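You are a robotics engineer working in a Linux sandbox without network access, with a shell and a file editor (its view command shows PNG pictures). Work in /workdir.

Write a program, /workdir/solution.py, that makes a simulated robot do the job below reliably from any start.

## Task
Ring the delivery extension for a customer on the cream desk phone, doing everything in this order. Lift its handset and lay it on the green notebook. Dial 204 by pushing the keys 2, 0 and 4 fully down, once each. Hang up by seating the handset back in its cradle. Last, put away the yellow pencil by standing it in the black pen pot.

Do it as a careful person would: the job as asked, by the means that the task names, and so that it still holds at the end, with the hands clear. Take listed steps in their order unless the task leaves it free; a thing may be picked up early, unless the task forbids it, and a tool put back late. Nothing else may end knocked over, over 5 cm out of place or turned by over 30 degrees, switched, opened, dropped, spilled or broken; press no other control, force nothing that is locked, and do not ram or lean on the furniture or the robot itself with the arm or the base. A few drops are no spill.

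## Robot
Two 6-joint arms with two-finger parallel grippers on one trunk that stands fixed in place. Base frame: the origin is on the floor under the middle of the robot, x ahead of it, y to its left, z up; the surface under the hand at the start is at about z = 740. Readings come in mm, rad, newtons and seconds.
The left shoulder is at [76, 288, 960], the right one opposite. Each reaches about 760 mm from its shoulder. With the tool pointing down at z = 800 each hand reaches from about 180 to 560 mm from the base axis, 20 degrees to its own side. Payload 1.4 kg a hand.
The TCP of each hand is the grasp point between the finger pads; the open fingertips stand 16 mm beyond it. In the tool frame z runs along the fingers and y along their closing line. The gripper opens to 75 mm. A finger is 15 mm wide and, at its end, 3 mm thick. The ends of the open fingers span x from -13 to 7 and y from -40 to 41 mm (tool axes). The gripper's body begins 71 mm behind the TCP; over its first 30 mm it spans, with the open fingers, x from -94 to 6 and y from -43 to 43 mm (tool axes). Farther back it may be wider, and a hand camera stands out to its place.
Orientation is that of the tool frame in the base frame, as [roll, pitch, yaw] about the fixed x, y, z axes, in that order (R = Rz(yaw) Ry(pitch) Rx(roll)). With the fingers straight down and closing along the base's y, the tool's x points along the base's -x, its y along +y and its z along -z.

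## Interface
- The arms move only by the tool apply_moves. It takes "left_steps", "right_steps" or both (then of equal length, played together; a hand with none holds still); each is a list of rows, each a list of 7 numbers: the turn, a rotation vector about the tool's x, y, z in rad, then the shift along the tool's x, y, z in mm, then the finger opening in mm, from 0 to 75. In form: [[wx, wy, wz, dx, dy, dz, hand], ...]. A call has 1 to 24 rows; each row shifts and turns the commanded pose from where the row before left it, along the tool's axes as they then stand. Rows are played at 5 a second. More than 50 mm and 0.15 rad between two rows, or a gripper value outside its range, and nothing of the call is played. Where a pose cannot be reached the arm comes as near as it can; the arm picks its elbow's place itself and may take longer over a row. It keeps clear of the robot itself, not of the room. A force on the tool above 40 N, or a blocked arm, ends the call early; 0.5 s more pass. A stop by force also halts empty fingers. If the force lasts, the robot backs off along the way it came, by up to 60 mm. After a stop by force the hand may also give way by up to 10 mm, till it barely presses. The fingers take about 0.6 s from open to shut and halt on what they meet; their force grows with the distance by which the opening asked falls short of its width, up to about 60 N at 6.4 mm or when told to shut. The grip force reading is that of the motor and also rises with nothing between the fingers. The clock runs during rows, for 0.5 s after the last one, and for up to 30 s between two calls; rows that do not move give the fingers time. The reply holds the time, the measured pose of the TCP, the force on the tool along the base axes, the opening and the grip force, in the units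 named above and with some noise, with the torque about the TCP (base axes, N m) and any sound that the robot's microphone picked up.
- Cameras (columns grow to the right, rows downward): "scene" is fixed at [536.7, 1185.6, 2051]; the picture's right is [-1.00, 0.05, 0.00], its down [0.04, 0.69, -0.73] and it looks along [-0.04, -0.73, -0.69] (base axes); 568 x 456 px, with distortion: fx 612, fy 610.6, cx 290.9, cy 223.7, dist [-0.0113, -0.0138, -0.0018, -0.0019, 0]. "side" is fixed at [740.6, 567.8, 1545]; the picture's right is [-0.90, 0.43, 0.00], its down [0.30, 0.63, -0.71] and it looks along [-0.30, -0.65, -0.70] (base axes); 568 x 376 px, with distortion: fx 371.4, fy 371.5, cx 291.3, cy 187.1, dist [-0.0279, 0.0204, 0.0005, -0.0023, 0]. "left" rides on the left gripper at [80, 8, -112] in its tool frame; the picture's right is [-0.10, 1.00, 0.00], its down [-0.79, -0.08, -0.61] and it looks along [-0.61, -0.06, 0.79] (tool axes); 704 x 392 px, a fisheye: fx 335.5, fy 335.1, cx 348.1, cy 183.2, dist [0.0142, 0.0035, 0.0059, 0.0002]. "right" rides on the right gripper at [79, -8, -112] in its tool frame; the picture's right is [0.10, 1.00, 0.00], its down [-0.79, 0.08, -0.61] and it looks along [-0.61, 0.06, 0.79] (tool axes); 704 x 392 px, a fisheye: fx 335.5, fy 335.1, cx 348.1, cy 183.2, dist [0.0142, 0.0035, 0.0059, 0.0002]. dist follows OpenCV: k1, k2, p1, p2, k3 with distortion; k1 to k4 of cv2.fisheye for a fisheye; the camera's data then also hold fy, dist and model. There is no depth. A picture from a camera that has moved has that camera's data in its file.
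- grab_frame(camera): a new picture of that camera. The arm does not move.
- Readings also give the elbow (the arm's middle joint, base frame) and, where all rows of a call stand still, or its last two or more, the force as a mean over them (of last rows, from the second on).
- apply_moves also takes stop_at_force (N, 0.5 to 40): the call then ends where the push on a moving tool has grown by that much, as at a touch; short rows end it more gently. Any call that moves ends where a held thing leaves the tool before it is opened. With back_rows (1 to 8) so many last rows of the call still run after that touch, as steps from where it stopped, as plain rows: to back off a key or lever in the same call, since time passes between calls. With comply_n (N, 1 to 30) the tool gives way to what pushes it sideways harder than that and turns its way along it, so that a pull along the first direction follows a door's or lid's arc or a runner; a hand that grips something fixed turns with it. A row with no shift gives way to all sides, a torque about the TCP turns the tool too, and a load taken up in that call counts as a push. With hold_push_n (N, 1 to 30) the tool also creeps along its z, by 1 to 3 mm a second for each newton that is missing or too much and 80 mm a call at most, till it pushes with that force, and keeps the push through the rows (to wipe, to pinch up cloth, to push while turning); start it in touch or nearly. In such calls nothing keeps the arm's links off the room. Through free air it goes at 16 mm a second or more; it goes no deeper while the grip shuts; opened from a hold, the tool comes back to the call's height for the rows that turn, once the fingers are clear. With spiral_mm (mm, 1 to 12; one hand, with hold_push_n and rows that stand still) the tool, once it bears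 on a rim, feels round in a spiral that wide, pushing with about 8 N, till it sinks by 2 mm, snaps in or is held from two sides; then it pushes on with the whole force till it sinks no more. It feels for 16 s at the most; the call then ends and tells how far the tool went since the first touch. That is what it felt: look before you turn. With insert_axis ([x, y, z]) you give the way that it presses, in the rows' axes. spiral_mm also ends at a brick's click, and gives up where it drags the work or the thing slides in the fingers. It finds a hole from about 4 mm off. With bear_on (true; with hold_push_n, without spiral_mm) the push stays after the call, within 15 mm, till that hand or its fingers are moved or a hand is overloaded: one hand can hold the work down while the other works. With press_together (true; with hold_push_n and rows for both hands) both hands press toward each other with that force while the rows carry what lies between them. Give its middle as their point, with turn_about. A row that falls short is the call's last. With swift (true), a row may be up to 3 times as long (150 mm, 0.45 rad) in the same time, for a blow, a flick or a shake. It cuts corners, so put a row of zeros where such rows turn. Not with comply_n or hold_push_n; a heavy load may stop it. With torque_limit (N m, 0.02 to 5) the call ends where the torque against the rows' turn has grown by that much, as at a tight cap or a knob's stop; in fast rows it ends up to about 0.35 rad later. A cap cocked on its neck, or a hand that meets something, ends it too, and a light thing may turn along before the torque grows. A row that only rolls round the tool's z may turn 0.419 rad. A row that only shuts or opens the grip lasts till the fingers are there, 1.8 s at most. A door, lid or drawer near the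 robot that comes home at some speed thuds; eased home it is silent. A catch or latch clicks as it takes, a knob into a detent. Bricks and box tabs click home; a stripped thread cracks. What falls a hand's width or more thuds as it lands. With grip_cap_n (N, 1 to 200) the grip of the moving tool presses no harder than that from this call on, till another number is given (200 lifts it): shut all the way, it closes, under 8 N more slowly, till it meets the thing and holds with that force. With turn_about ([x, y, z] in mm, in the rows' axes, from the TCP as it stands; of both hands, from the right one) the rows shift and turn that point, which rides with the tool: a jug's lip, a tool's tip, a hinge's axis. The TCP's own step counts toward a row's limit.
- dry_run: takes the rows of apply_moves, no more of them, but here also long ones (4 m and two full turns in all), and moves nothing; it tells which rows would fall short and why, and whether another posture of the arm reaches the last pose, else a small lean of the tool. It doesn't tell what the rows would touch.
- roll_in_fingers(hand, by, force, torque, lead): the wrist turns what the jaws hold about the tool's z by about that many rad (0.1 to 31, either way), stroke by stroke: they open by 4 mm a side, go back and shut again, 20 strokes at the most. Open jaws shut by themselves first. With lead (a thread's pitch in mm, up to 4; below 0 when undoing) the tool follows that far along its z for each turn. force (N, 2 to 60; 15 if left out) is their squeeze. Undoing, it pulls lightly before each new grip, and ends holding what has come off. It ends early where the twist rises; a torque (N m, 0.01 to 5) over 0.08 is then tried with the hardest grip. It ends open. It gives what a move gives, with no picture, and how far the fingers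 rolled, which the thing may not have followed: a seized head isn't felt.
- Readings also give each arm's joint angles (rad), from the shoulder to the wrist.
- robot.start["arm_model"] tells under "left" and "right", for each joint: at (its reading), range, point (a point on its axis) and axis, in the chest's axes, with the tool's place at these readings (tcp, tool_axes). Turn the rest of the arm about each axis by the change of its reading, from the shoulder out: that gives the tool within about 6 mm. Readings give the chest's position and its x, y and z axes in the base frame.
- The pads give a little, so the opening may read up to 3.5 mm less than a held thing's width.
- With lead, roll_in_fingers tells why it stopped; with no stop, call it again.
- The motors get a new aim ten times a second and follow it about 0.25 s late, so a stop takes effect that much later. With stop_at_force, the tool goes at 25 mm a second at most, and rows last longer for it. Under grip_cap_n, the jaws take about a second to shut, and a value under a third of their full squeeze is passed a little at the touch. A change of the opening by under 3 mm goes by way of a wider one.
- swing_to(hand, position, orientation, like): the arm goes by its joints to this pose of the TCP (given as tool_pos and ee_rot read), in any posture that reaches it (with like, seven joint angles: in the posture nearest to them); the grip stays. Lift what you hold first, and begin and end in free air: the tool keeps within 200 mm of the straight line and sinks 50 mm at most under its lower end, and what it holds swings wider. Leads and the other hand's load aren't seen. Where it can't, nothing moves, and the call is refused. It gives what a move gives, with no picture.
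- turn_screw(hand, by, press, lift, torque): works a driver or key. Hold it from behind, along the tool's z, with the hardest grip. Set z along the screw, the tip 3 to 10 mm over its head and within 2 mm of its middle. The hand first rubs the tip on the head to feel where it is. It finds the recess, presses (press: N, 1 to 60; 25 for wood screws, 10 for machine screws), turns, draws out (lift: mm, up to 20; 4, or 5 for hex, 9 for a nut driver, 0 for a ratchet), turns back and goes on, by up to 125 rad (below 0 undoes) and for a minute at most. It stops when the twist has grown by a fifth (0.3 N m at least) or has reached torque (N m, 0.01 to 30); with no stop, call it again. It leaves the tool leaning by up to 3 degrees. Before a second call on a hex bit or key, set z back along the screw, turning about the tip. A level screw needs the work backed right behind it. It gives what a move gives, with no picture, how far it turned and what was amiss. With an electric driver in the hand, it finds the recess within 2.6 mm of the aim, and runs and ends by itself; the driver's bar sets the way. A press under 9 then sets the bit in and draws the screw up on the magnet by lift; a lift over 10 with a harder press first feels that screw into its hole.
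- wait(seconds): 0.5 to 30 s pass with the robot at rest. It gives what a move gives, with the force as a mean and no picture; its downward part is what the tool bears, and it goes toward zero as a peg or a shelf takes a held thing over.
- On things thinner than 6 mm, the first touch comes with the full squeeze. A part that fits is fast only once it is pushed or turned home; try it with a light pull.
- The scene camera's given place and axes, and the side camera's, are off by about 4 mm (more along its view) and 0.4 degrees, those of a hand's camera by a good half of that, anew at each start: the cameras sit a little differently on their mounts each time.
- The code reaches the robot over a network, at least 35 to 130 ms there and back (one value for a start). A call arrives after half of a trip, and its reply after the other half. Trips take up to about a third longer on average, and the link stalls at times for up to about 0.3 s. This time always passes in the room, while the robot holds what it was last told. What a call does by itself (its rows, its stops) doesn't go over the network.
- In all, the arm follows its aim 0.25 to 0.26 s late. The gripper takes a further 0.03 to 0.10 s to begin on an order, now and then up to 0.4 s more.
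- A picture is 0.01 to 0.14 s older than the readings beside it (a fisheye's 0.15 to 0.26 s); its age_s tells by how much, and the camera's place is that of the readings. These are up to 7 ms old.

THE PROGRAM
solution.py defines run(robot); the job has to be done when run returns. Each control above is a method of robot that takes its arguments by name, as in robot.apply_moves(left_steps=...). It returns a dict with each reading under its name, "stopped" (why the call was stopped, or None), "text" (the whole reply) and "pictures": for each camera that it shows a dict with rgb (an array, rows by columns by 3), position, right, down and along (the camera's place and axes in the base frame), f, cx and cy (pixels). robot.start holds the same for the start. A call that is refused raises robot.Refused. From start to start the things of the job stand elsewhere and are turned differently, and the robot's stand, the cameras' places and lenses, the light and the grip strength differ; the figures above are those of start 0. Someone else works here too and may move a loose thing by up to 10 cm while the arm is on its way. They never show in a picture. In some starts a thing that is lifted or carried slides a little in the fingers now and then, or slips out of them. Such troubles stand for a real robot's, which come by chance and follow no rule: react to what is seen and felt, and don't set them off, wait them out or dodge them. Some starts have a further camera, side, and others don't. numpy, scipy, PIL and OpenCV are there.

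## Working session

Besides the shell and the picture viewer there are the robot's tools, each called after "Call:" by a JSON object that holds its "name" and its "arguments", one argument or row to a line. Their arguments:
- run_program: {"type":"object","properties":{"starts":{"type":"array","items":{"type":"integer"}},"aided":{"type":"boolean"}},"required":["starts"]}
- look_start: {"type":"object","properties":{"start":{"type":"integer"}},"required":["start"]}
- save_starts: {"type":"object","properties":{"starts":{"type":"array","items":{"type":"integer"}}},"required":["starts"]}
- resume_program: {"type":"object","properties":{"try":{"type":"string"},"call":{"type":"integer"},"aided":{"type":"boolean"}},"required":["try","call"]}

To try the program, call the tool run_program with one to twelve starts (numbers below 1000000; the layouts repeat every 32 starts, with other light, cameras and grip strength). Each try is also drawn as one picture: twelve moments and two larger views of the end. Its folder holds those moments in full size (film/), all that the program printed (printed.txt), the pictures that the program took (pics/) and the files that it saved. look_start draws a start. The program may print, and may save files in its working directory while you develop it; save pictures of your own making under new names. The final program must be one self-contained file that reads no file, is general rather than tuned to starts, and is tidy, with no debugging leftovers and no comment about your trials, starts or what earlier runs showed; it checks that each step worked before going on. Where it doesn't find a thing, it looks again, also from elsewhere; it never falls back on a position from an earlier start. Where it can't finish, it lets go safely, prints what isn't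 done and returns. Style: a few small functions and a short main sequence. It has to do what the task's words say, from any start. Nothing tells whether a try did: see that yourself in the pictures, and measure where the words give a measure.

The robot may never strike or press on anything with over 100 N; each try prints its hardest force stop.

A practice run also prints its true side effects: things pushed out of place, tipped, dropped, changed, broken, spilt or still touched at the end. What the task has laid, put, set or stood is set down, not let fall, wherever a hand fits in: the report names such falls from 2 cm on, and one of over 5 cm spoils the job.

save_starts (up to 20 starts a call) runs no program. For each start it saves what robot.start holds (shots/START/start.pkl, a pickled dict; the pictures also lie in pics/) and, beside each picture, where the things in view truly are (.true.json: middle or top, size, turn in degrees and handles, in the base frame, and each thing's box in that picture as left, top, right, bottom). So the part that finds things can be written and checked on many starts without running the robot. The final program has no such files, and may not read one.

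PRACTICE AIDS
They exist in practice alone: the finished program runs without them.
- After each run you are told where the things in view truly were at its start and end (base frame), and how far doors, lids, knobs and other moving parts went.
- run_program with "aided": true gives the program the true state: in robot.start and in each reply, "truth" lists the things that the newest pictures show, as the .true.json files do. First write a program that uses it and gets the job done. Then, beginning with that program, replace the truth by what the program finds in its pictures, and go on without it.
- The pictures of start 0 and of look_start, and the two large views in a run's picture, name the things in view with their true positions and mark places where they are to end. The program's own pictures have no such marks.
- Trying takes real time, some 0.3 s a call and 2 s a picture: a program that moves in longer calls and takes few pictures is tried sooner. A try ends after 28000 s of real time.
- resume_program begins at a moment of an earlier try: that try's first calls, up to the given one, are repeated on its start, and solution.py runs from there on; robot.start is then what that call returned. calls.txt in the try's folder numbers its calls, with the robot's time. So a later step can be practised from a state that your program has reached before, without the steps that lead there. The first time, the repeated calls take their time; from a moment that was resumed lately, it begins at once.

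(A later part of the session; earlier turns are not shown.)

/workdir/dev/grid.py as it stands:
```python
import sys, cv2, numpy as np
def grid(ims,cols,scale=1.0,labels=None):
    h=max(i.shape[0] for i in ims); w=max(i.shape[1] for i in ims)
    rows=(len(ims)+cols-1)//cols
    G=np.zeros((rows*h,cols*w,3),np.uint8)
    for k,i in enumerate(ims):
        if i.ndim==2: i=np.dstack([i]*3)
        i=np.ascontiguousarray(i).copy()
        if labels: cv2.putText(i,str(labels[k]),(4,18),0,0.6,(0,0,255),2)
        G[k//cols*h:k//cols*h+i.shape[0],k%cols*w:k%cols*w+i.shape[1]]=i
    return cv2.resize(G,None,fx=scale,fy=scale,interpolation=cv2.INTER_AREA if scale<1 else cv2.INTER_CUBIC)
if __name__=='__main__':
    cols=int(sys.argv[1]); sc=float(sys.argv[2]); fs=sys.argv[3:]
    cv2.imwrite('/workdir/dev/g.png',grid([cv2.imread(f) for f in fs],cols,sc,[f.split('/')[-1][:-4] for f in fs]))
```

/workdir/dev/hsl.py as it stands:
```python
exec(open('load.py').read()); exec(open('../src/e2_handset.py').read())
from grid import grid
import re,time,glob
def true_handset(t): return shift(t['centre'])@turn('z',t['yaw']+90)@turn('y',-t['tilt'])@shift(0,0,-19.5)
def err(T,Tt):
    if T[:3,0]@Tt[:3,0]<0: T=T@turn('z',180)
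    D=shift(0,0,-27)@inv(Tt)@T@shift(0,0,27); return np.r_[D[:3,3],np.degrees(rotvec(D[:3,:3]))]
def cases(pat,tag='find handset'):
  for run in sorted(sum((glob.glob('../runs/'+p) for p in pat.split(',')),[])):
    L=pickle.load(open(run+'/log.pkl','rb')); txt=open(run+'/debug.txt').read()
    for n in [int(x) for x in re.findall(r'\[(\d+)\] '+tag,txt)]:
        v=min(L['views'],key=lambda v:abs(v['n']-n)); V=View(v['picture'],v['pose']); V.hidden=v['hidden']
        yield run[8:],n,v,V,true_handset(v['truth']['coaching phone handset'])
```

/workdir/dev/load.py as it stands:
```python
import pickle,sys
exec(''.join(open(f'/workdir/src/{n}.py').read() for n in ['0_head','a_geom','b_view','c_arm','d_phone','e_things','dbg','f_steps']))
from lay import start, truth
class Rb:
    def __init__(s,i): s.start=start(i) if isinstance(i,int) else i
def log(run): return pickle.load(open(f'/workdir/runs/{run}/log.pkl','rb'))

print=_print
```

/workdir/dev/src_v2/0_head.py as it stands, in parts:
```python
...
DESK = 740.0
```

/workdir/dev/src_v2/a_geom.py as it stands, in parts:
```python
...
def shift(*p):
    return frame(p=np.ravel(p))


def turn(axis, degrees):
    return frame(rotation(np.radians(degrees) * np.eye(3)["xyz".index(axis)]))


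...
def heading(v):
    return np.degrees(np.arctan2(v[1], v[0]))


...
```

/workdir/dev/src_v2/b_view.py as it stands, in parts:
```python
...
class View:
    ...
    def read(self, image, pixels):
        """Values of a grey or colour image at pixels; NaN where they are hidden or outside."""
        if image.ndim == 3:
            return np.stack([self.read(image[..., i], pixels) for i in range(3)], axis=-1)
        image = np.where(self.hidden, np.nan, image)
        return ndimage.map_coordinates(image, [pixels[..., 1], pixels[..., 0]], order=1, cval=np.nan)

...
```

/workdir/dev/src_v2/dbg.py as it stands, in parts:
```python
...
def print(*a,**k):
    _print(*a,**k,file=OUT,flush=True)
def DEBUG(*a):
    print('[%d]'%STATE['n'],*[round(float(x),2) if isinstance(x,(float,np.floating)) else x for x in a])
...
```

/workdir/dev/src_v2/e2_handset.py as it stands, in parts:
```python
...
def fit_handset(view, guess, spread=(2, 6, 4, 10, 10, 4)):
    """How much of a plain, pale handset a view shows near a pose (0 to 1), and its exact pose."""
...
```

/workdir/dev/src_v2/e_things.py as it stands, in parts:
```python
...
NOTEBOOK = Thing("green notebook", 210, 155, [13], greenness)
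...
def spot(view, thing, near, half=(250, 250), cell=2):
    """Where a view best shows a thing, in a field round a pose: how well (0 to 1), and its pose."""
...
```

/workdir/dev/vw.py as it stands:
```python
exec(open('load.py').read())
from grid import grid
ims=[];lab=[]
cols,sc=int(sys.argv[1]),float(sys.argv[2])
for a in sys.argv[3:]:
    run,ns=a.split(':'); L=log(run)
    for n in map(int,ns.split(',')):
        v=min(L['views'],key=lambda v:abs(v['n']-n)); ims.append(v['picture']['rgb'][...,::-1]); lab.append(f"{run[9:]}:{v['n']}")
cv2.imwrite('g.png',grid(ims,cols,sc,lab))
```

```bash
cd /workdir && grep -n "touch\|held\|slide\|seated" runs/011_start*/debug.txt | sed 's/runs.011_//; s/debug.txt:[0-9]*://' | awk '{ if (length($0)>170) print substr($0,1,12) "..." substr($0,length($0)-150); else print }' | grep -v pencil | head -70; cd dev; python3 vw.py 3 0.9 011_start1:47,100,215 011_start5:47,90,200
```

```text
start1/[53] held 41.5 est [684.3  38.9 855.3] -1 50 handset ([681.0, 38.0, 856.0], -90.0, 50)
start1/[57] held 41.5 est [636.   41.1 907.6] -2 48 handset ([633.0, 42.0, 908.0], -90.0, 49)
start1/[67] held 41.5 est [385.3 120.7 815.3] 4 0 handset ([386.0, 121.0, 818.0], -85.0, 1)
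start1/-0.8 1.0 1.5 1.7 1.2 0.8 1.6 2.2 1.5 1.1 1.3 1.1 0.4 1.9 3.8 5.5 [84] touch True [ 0.3 -1.6 -1.5]
start1/[87] held 41.5 est [385.8 119.1 771.2] 4 -0 handset ([387.0, 120.0, 774.0], -85.0, 1)
start1/[183] held 41.5 est [385.  118.7 769.8] 4 0 handset ([387.0, 119.0, 773.0], -85.0, 0)
start1/[200] held 41.5 est [676.5  40.4 882.1] -1 50 handset ([673.0, 38.0, 882.0], -90.0, 49)
start1/-2.2 -1.4 0.7 1.7 3.3 4.3 [212] touch [21.8 -1.8 -0.7]
start1/[214] held 41.5 est [700.5  38.8 872.6] -0 51 handset ([697.0, 36.0, 875.0], -90.0, 50)
start1/1.9 2.4 3.7 2.8 3.3 5.0 [222] slide True [11.5 -2.1  1.4]
start1/[225] held 41.5 est [692.6  40.5 865.6] -0 51 handset ([689.0, 39.0, 866.0], -90.0, 50)
start1/[233] seated handset ([681.0, 35.0, 856.0], -90.0, 50)
start1/-0.1 -0.1 -0.3 0.3 0.2 0.7 2.5 4.5 [268] touch True [ 1.4 -0.3  4.5]
start1/0.3 -0.2 0.1 -0.4 1.1 -0.2 0.2 0.7 0.0 1.8 2.4 3.9 6.0 [302] touch True [ 432.2 -239.5  742.3]
start15/[51] held 41.8 est [728.6 -14.6 854.5] -1 50 handset ([731.0, -11.0, 856.0], -90.0, 50)
start15/[55] held 41.8 est [684.1 -12.6 900.9] -3 48 handset ([687.0, -7.0, 902.0], -90.0, 48)
start15/[62] held 41.8 est [391.8 105.3 816.2] -10 -0 handset ([394.0, 106.0, 815.0], -99.0, 1)
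start15/0.2 1.2 0.4 0.4 -0.3 0.7 0.9 0.8 1.0 1.0 0.6 1.3 2.4 3.4 4.9 [78] touch True [ 4.1 -1.   0.4]
start15/[81] held 41.8 est [397.7 101.9 773.8] -10 1 handset ([401.0, 104.0, 773.0], -98.0, 1)
start15/[175] held 41.8 est [397.9 101.9 773. ] -9 1 handset ([401.0, 104.0, 772.0], -98.0, 0)
start15/[192] held 41.8 est [718.5 -14.6 882.2] 0 50 handset ([722.0, -10.0, 880.0], -89.0, 48)
start15/-0.7 0.8 1.6 2.9 4.2 [203] touch [22.2 -2.3  1.5]
start15/[205] held 41.8 est [740.9 -16.9 874.9] 1 51 handset ([744.0, -14.0, 874.0], -89.0, 49)
start15/0.2 0.8 0.9 2.4 1.4 2.6 1.9 3.5 [215] slide False [ 6.  -2.8  3.6]
start15/[218] held 41.8 est [729.3 -16.7 863.6] 1 51 handset ([733.0, -12.0, 861.0], -89.0, 49)
start15/[227] seated handset ([731.0, -14.0, 856.0], -90.0, 50)
start15/-2.0 -0.5 0.3 0.1 0.0 0.5 2.4 4.3 [259] touch True [-0.1  0.2  4.4]
start15/-2.3 -1.3 0.4 0.5 0.6 -0.2 0.3 0.1 -0.1 0.0 0.1 0.0 1.8 3.6 5.4 [294] touch True [ 482.9 -371.4  737.7]
start26/[46] held 41.6 est [732.   36.6 857. ] -0 50 handset ([731.0, 39.0, 856.0], -90.0, 50)
start26/[50] held 41.6 est [685.6  40.7 906.7] -1 49 handset ([685.0, 44.0, 905.0], -90.0, 49)
start26/[58] held 41.6 est [477.8 204.3 817.5] 39 0 handset ([478.0, 205.0, 821.0], -50.0, 1)
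start26/-3.1 -4.1 -3.2 -2.8 -1.2 -2.6 -2.4 -2.5 -0.9 -2.1 -2.9 -1.2 -1.4 0.4 2.2 4.1 [75] touch True [-0.3 -0.1 -2.9]
start26/[78] held 41.6 est [476.3 204.5 770.3] 39 -0 handset ([477.0, 205.0, 773.0], -51.0, 0)
start26/[174] held 41.6 est [477.5 204.  769.7] 39 -0 handset ([477.0, 205.0, 772.0], -50.0, 0)
start26/[186] held 41.6 est [723.7  37.7 882.6] -0 50 handset ([721.0, 38.0, 880.0], -90.0, 50)
start26/0.2 1.3 3.3 4.9 [198] touch [20.5 -2.5 -0.1]
start26/[200] held 41.6 est [746.4  35.8 872.4] -1 50 handset ([744.0, 35.0, 871.0], -90.0, 50)
start26/-1.2 1.2 0.3 2.6 1.6 3.2 3.9 1.8 [210] slide False [ 2.5 -4.1  1.7]
start26/[213] held 41.6 est [733.5  34.7 859.2] -1 50 handset ([732.0, 37.0, 857.0], -90.0, 50)
start26/[218] seated handset ([731.0, 38.0, 856.0], -90.0, 50)
start26/-1.5 -0.2 0.2 1.1 1.2 1.7 1.1 3.0 4.8 [258] touch True [-0.   0.6  3.1]
start26/-0.3 -1.0 -0.9 -0.8 -1.2 -1.5 -0.0 -0.0 -0.4 0.4 1.5 3.6 5.5 [292] touch True [ 490.6 -155.4  741.8]
start5/[46] held 41.6 est [684.1  89.2 855.6] -1 50 handset ([681.0, 90.0, 856.0], -90.0, 50)
start5/[50] held 41.6 est [640.2  91.3 909.3] -2 49 handset ([637.0, 92.0, 910.0], -90.0, 49)
start5/[58] held 41.6 est [384.6 203.5 816.9] -77 0 handset ([383.0, 203.0, 819.0], -166.0, 1)
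start5/-0.8 0.8 0.9 1.2 1.8 1.9 2.1 2.3 2.2 2.2 1.5 2.4 2.2 2.8 2.9 4.9 [75] touch True [-0.6  0.4 -2.1]
start5/[78] held 41.6 est [385.  204.3 771. ] -76 0 handset ([384.0, 204.0, 774.0], -165.0, 1)
start5/[175] held 41.6 est [384.1 203.5 771.1] -77 0 handset ([383.0, 204.0, 773.0], -166.0, 0)
start5/[192] held 41.6 est [675.9  88.4 884.8] -1 51 handset ([673.0, 88.0, 884.0], -91.0, 51)
start5/-0.2 1.4 3.2 4.2 [204] touch [14.1  0.1 -0.8]
start5/[206] held 41.6 est [694.7  88.3 868.2] -1 50 handset ([691.0, 85.0, 868.0], -91.0, 50)
start5/3.3 2.4 2.6 1.5 1.9 2.9 3.7 4.8 [216] slide True [-0.8  0.5  1.4]
start5/[219] held 41.6 est [683.7  89.4 857.9] -1 50 handset ([681.0, 90.0, 856.0], -91.0, 50)
start5/[228] seated handset ([681.0, 89.0, 856.0], -90.0, 50)
start5/-0.2 -0.5 -0.6 -0.6 -0.3 0.8 2.6 4.4 [264] touch True [-0.6  0.5  4.5]
start5/-0.9 -0.9 -2.1 -3.1 -1.2 -1.1 -1.7 -0.5 -0.4 0.3 1.9 3.9 5.6 [297] touch True [ 430.  -156.7  742.1]
```

View /workdir/dev/g.png

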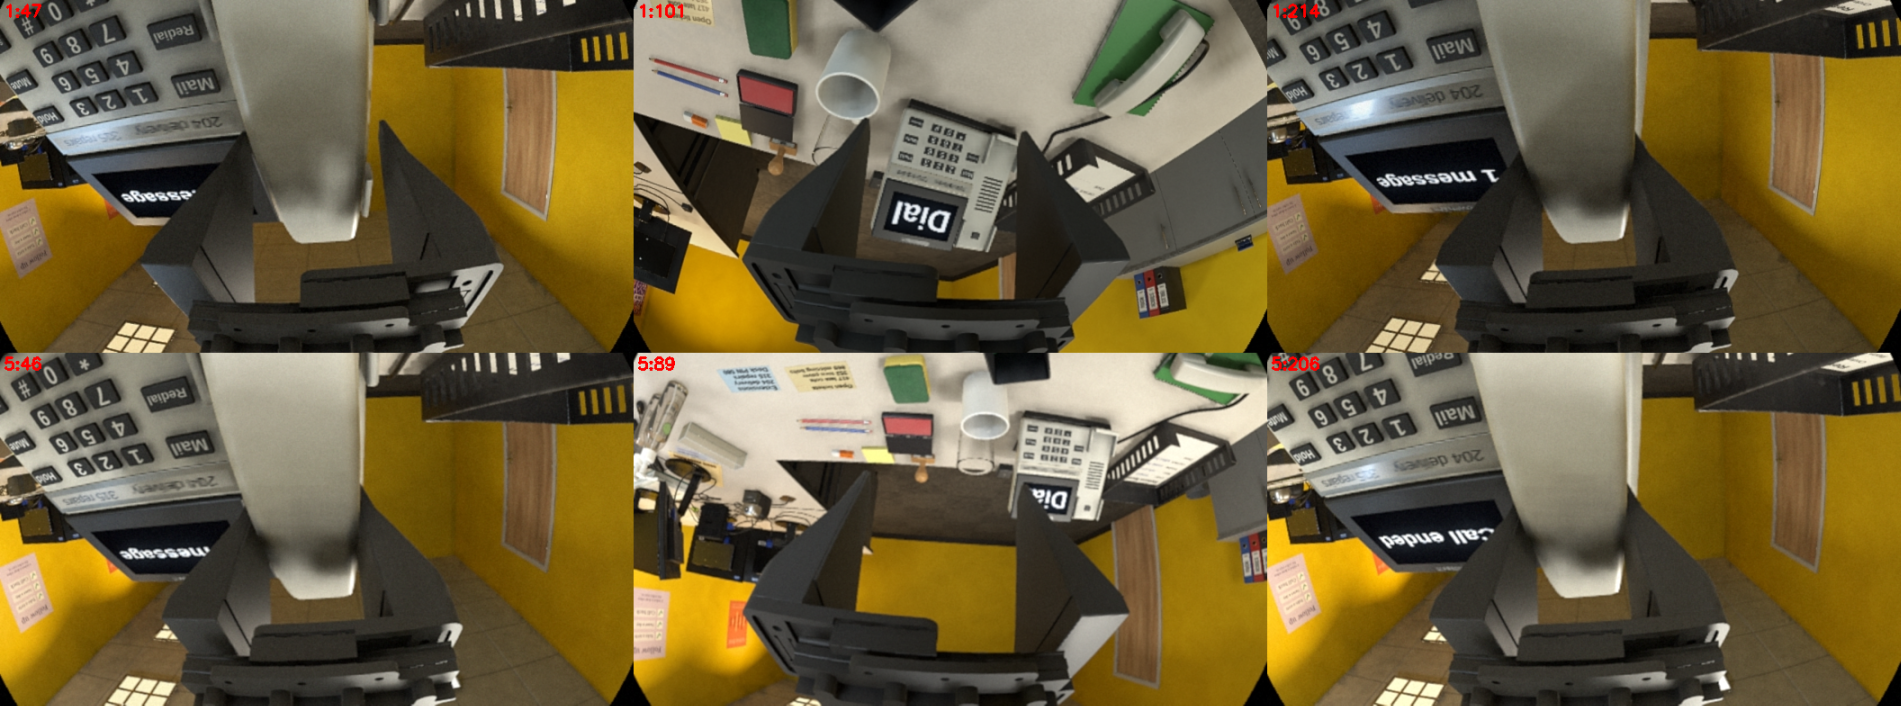

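```bash
cd /workdir/dev && cat > nb1.py <<'E'
exec(open('hsl.py').read()); DEBUG=lambda *a:0
for run,n,v,V,Tt in cases('009*,010*,011*,013_start13'):
    t=v['truth']['notebook']; N=shift(*t['centre'][:2],DESK)@turn('z',t['yaw']+90)
    s,P=spot(V,NOTEBOOK,N)
    if P[:3,0]@N[:3,0]<0: P=P@turn('z',180)
    D=inv(N)@P
    f=[fit_handset(V,Tt@shift(4,-4,0),sp) for sp in [(1,1,4,8,8,0.3),(1,3,4,8,8,3)]]
    print(run,n,'%.2f'%s,D[:2,3],round(heading(D[:3,0])),' | ',*['%.2f %s'%(a,err(T,Tt)) for a,T in f])
E
python3 nb1.py
```

```text
009_start0 60 0.59 [ 6.3 -0.3] -1  |  0.77 [-2.8 -4.4 -0.2  0.3 -0.1  0.1] 0.84 [-1.6 -6.6 -5.5 -0.4  1.  -0.4]
009_start0 148 0.59 [ 6.3 -0.3] -1  |  0.81 [-3.5 -5.4 -0.2  0.4 -0.1 -0. ] 0.82 [-2.3 -7.6 -5.3 -0.1 -0.3 -0.1]
009_start4 69 0.60 [-8.2 -7. ] -1  |  0.73 [-9.  -3.7 -0.  -0.9 -0.2 -1.1] 0.76 [-8.9 -4.5 -1.8 -1.   0.3 -1.4]
009_start4 143 0.60 [-9.4 -9.6] -1  |  0.74 [-9.2 -5.1 -0.  -0.6 -0.3 -1.3] 0.71 [-9.4 -5.4 -0.7 -0.8 -1.1 -1. ]
010_start1 66 0.59 [-5.8 -4.3] 0  |  0.84 [-3.9 -2.9 -0.1 -0.5  0.9 -0.4] 0.84 [-3.4 -3.8 -2.3 -0.7  0.2 -0.1]
010_start1 146 0.58 [-8.4 -5.5] 0  |  0.79 [ 1.  -4.7 -0.   0.   0.2  0.2] 0.81 [ 1.2 -5.6 -1.7 -0.6  1.9 -0.8]
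010_start10 64 0.62 [ 3.3 -5.4] -2  |  0.76 [ 8.   1.  -0.  -0.3  0.6 -1. ] 0.76 [ 8.   0.9 -1.4 -0.   2.  -1.1]
010_start10 153 0.61 [ 3.3 -5.4] -2  |  0.76 [ 7.8  0.  -0.  -0.9  0.5 -1.3] 0.76 [ 8.  -0.1 -1.4 -0.6  1.4 -1.4]
010_start15 61 0.62 [ 5.8 -2.4] -2  |  0.77 [ 3.3 -1.3 -0.  -0.6  0.6 -1.4] 0.79 [ 3.3 -1.7 -1.  -0.3  1.9 -1.8]
010_start15 149 0.61 [ 8.  -0.6] -2  |  0.81 [ 2.3 -3.2 -0.  -0.8  1.  -1.7] 0.79 [ 2.2 -3.4 -0.3 -0.9  1.7 -2.1]
010_start17 68 0.44 [ -1.2 -10.1] -1  |  0.68 [ 1.8 -3.6 -0.1 -0.   0.2 -0.3] 0.81 [ 2.6 -2.5 -4.   0.2  2.4  0.5]
010_start17 156 0.44 [  0.1 -12.6] -1  |  0.73 [ 2.9 -7.  -0.1 -0.   0.  -0.5] 0.79 [ 3.6 -6.2 -3.9  0.1  2.2  0. ]
010_start26 66 0.56 [-6.1 -1.6] -2  |  0.82 [-4.8 -0.8 -0.1  0.3  2.  -1.6] 0.90 [-4.7 -3.  -3.8 -0.6  1.  -1. ]
010_start26 167 0.55 [-7.8 -2.7] -2  |  0.89 [-7.3 -2.  -0.1 -0.   0.  -0.8] 0.85 [-7.5 -3.1 -1.9 -0.2 -1.  -0.2]
010_start3 65 0.64 [-4.1 -3.9] 1  |  0.77 [ 6.5 -0.4  0.1  0.5  0.5 -0.4] 0.77 [ 5.3 -0.2  2.9 -0.1  1.2 -0.4]
010_start3 166 0.64 [-4.1 -3.9] 1  |  0.79 [ 6.1 -1.3  0.   0.6  0.8 -0.6] 0.82 [ 4.9 -1.2  1.7  0.2  2.4 -0.7]
010_start5 68 0.59 [ 6.1 -7.9] 1  |  0.79 [ 4.7 -4.2  0.1  0.8 -0.1 -0.1] 0.82 [ 4.4 -6.2  3.5 -0.  -0.4 -0.2]
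010_start5 159 0.59 [ 8.1 -7.9] 1  |  0.83 [ 7.2 -5.9  0.1  1.  -0.1 -0.4] 0.83 [ 6.7 -7.9  3.8  0.3 -0.4 -0.6]
010_start8 65 0.58 [-4.3 -4.2] 2  |  0.87 [-2.7 -4.  -0.1 -0.8  2.2 -0.6] 0.89 [-2.6 -4.2 -0.3 -0.7  2.2 -0.6]
010_start8 139 0.57 [-5.7 -2.7] -1  |  0.87 [-4.2 -1.9 -0.  -0.4  1.3 -0.3] 0.89 [-4.2 -2.  -0.1 -0.4  1.5 -0.4]
011_start1 94 0.59 [-8.4 -5.5] 0  |  0.82 [-4.2 -4.  -0.1 -0.1  0.2 -0.6] 0.81 [-3.9 -4.7 -1.6 -0.4  0.3 -0.7]
011_start1 174 0.58 [-8.4 -5.5] 0  |  0.84 [-4.9 -5.3 -0.1 -0.2 -0.1 -0.7] 0.84 [-4.6 -5.9 -1.3 -0.3 -0.  -0.8]
011_start15 88 0.64 [ 5.8 -2.4] -2  |  0.81 [ 2.4 -2.4 -0.1 -0.4  0.9 -1.5] 0.81 [ 2.2 -2.6 -0.9 -0.8  2.4 -2. ]
011_start15 167 0.63 [ 7.8 -2.6] -2  |  0.76 [ 1.7 -3.2 -0.1 -0.2  0.3 -1.5] 0.77 [ 2.1 -3.8 -1.7 -0.2  1.1 -1.9]
011_start26 85 0.56 [-2.8  0.6] -2  |  0.90 [-2.6  0.9 -0.1 -0.2  0.9 -1.9] 0.90 [-2.4 -0.1 -1.8 -0.6  1.3 -2.1]
011_start26 165 0.57 [-4.4 -0.5] -2  |  0.86 [-4.1 -0.  -0.1  0.5 -0.1 -1.7] 0.85 [-3.8 -1.5 -2.6 -0.1  0.6 -2.1]
011_start5 85 0.58 [ 4.1 -5.9] 1  |  0.82 [ 2.6 -3.7  0.1  0.8 -0.6 -0.8] 0.81 [ 2.2 -4.9  2.2  0.5 -1.4 -1.3]
011_start5 166 0.58 [ 6.1 -7.9] 1  |  0.81 [ 4.4 -5.2  0.1  0.5 -0.6 -1.1] 0.80 [ 3.9 -6.6  2.6  0.3 -1.6 -1.6]
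013_start13 59 0.30 [-162.9 -116. ] -2  |  0.00 [ 4. -4.  0.  0.  0. -0.] 0.00 [ 4. -4.  0.  0.  0. -0.]
013_start13 62 0.43 [-2.9  4.8] -2  |  0.48 [ 4.7  1.8  0.1  0.2  0.1 -0.8] 0.49 [ 4.7  2.1  1.5  0.1  0.3 -0.8]
013_start13 65 0.62 [-4.4  7.3] -2  |  0.68 [ 1.   3.8  0.   0.4  0.4 -0.8] 0.68 [ 0.6  3.9  0.5  0.3  1.1 -1. ]
```

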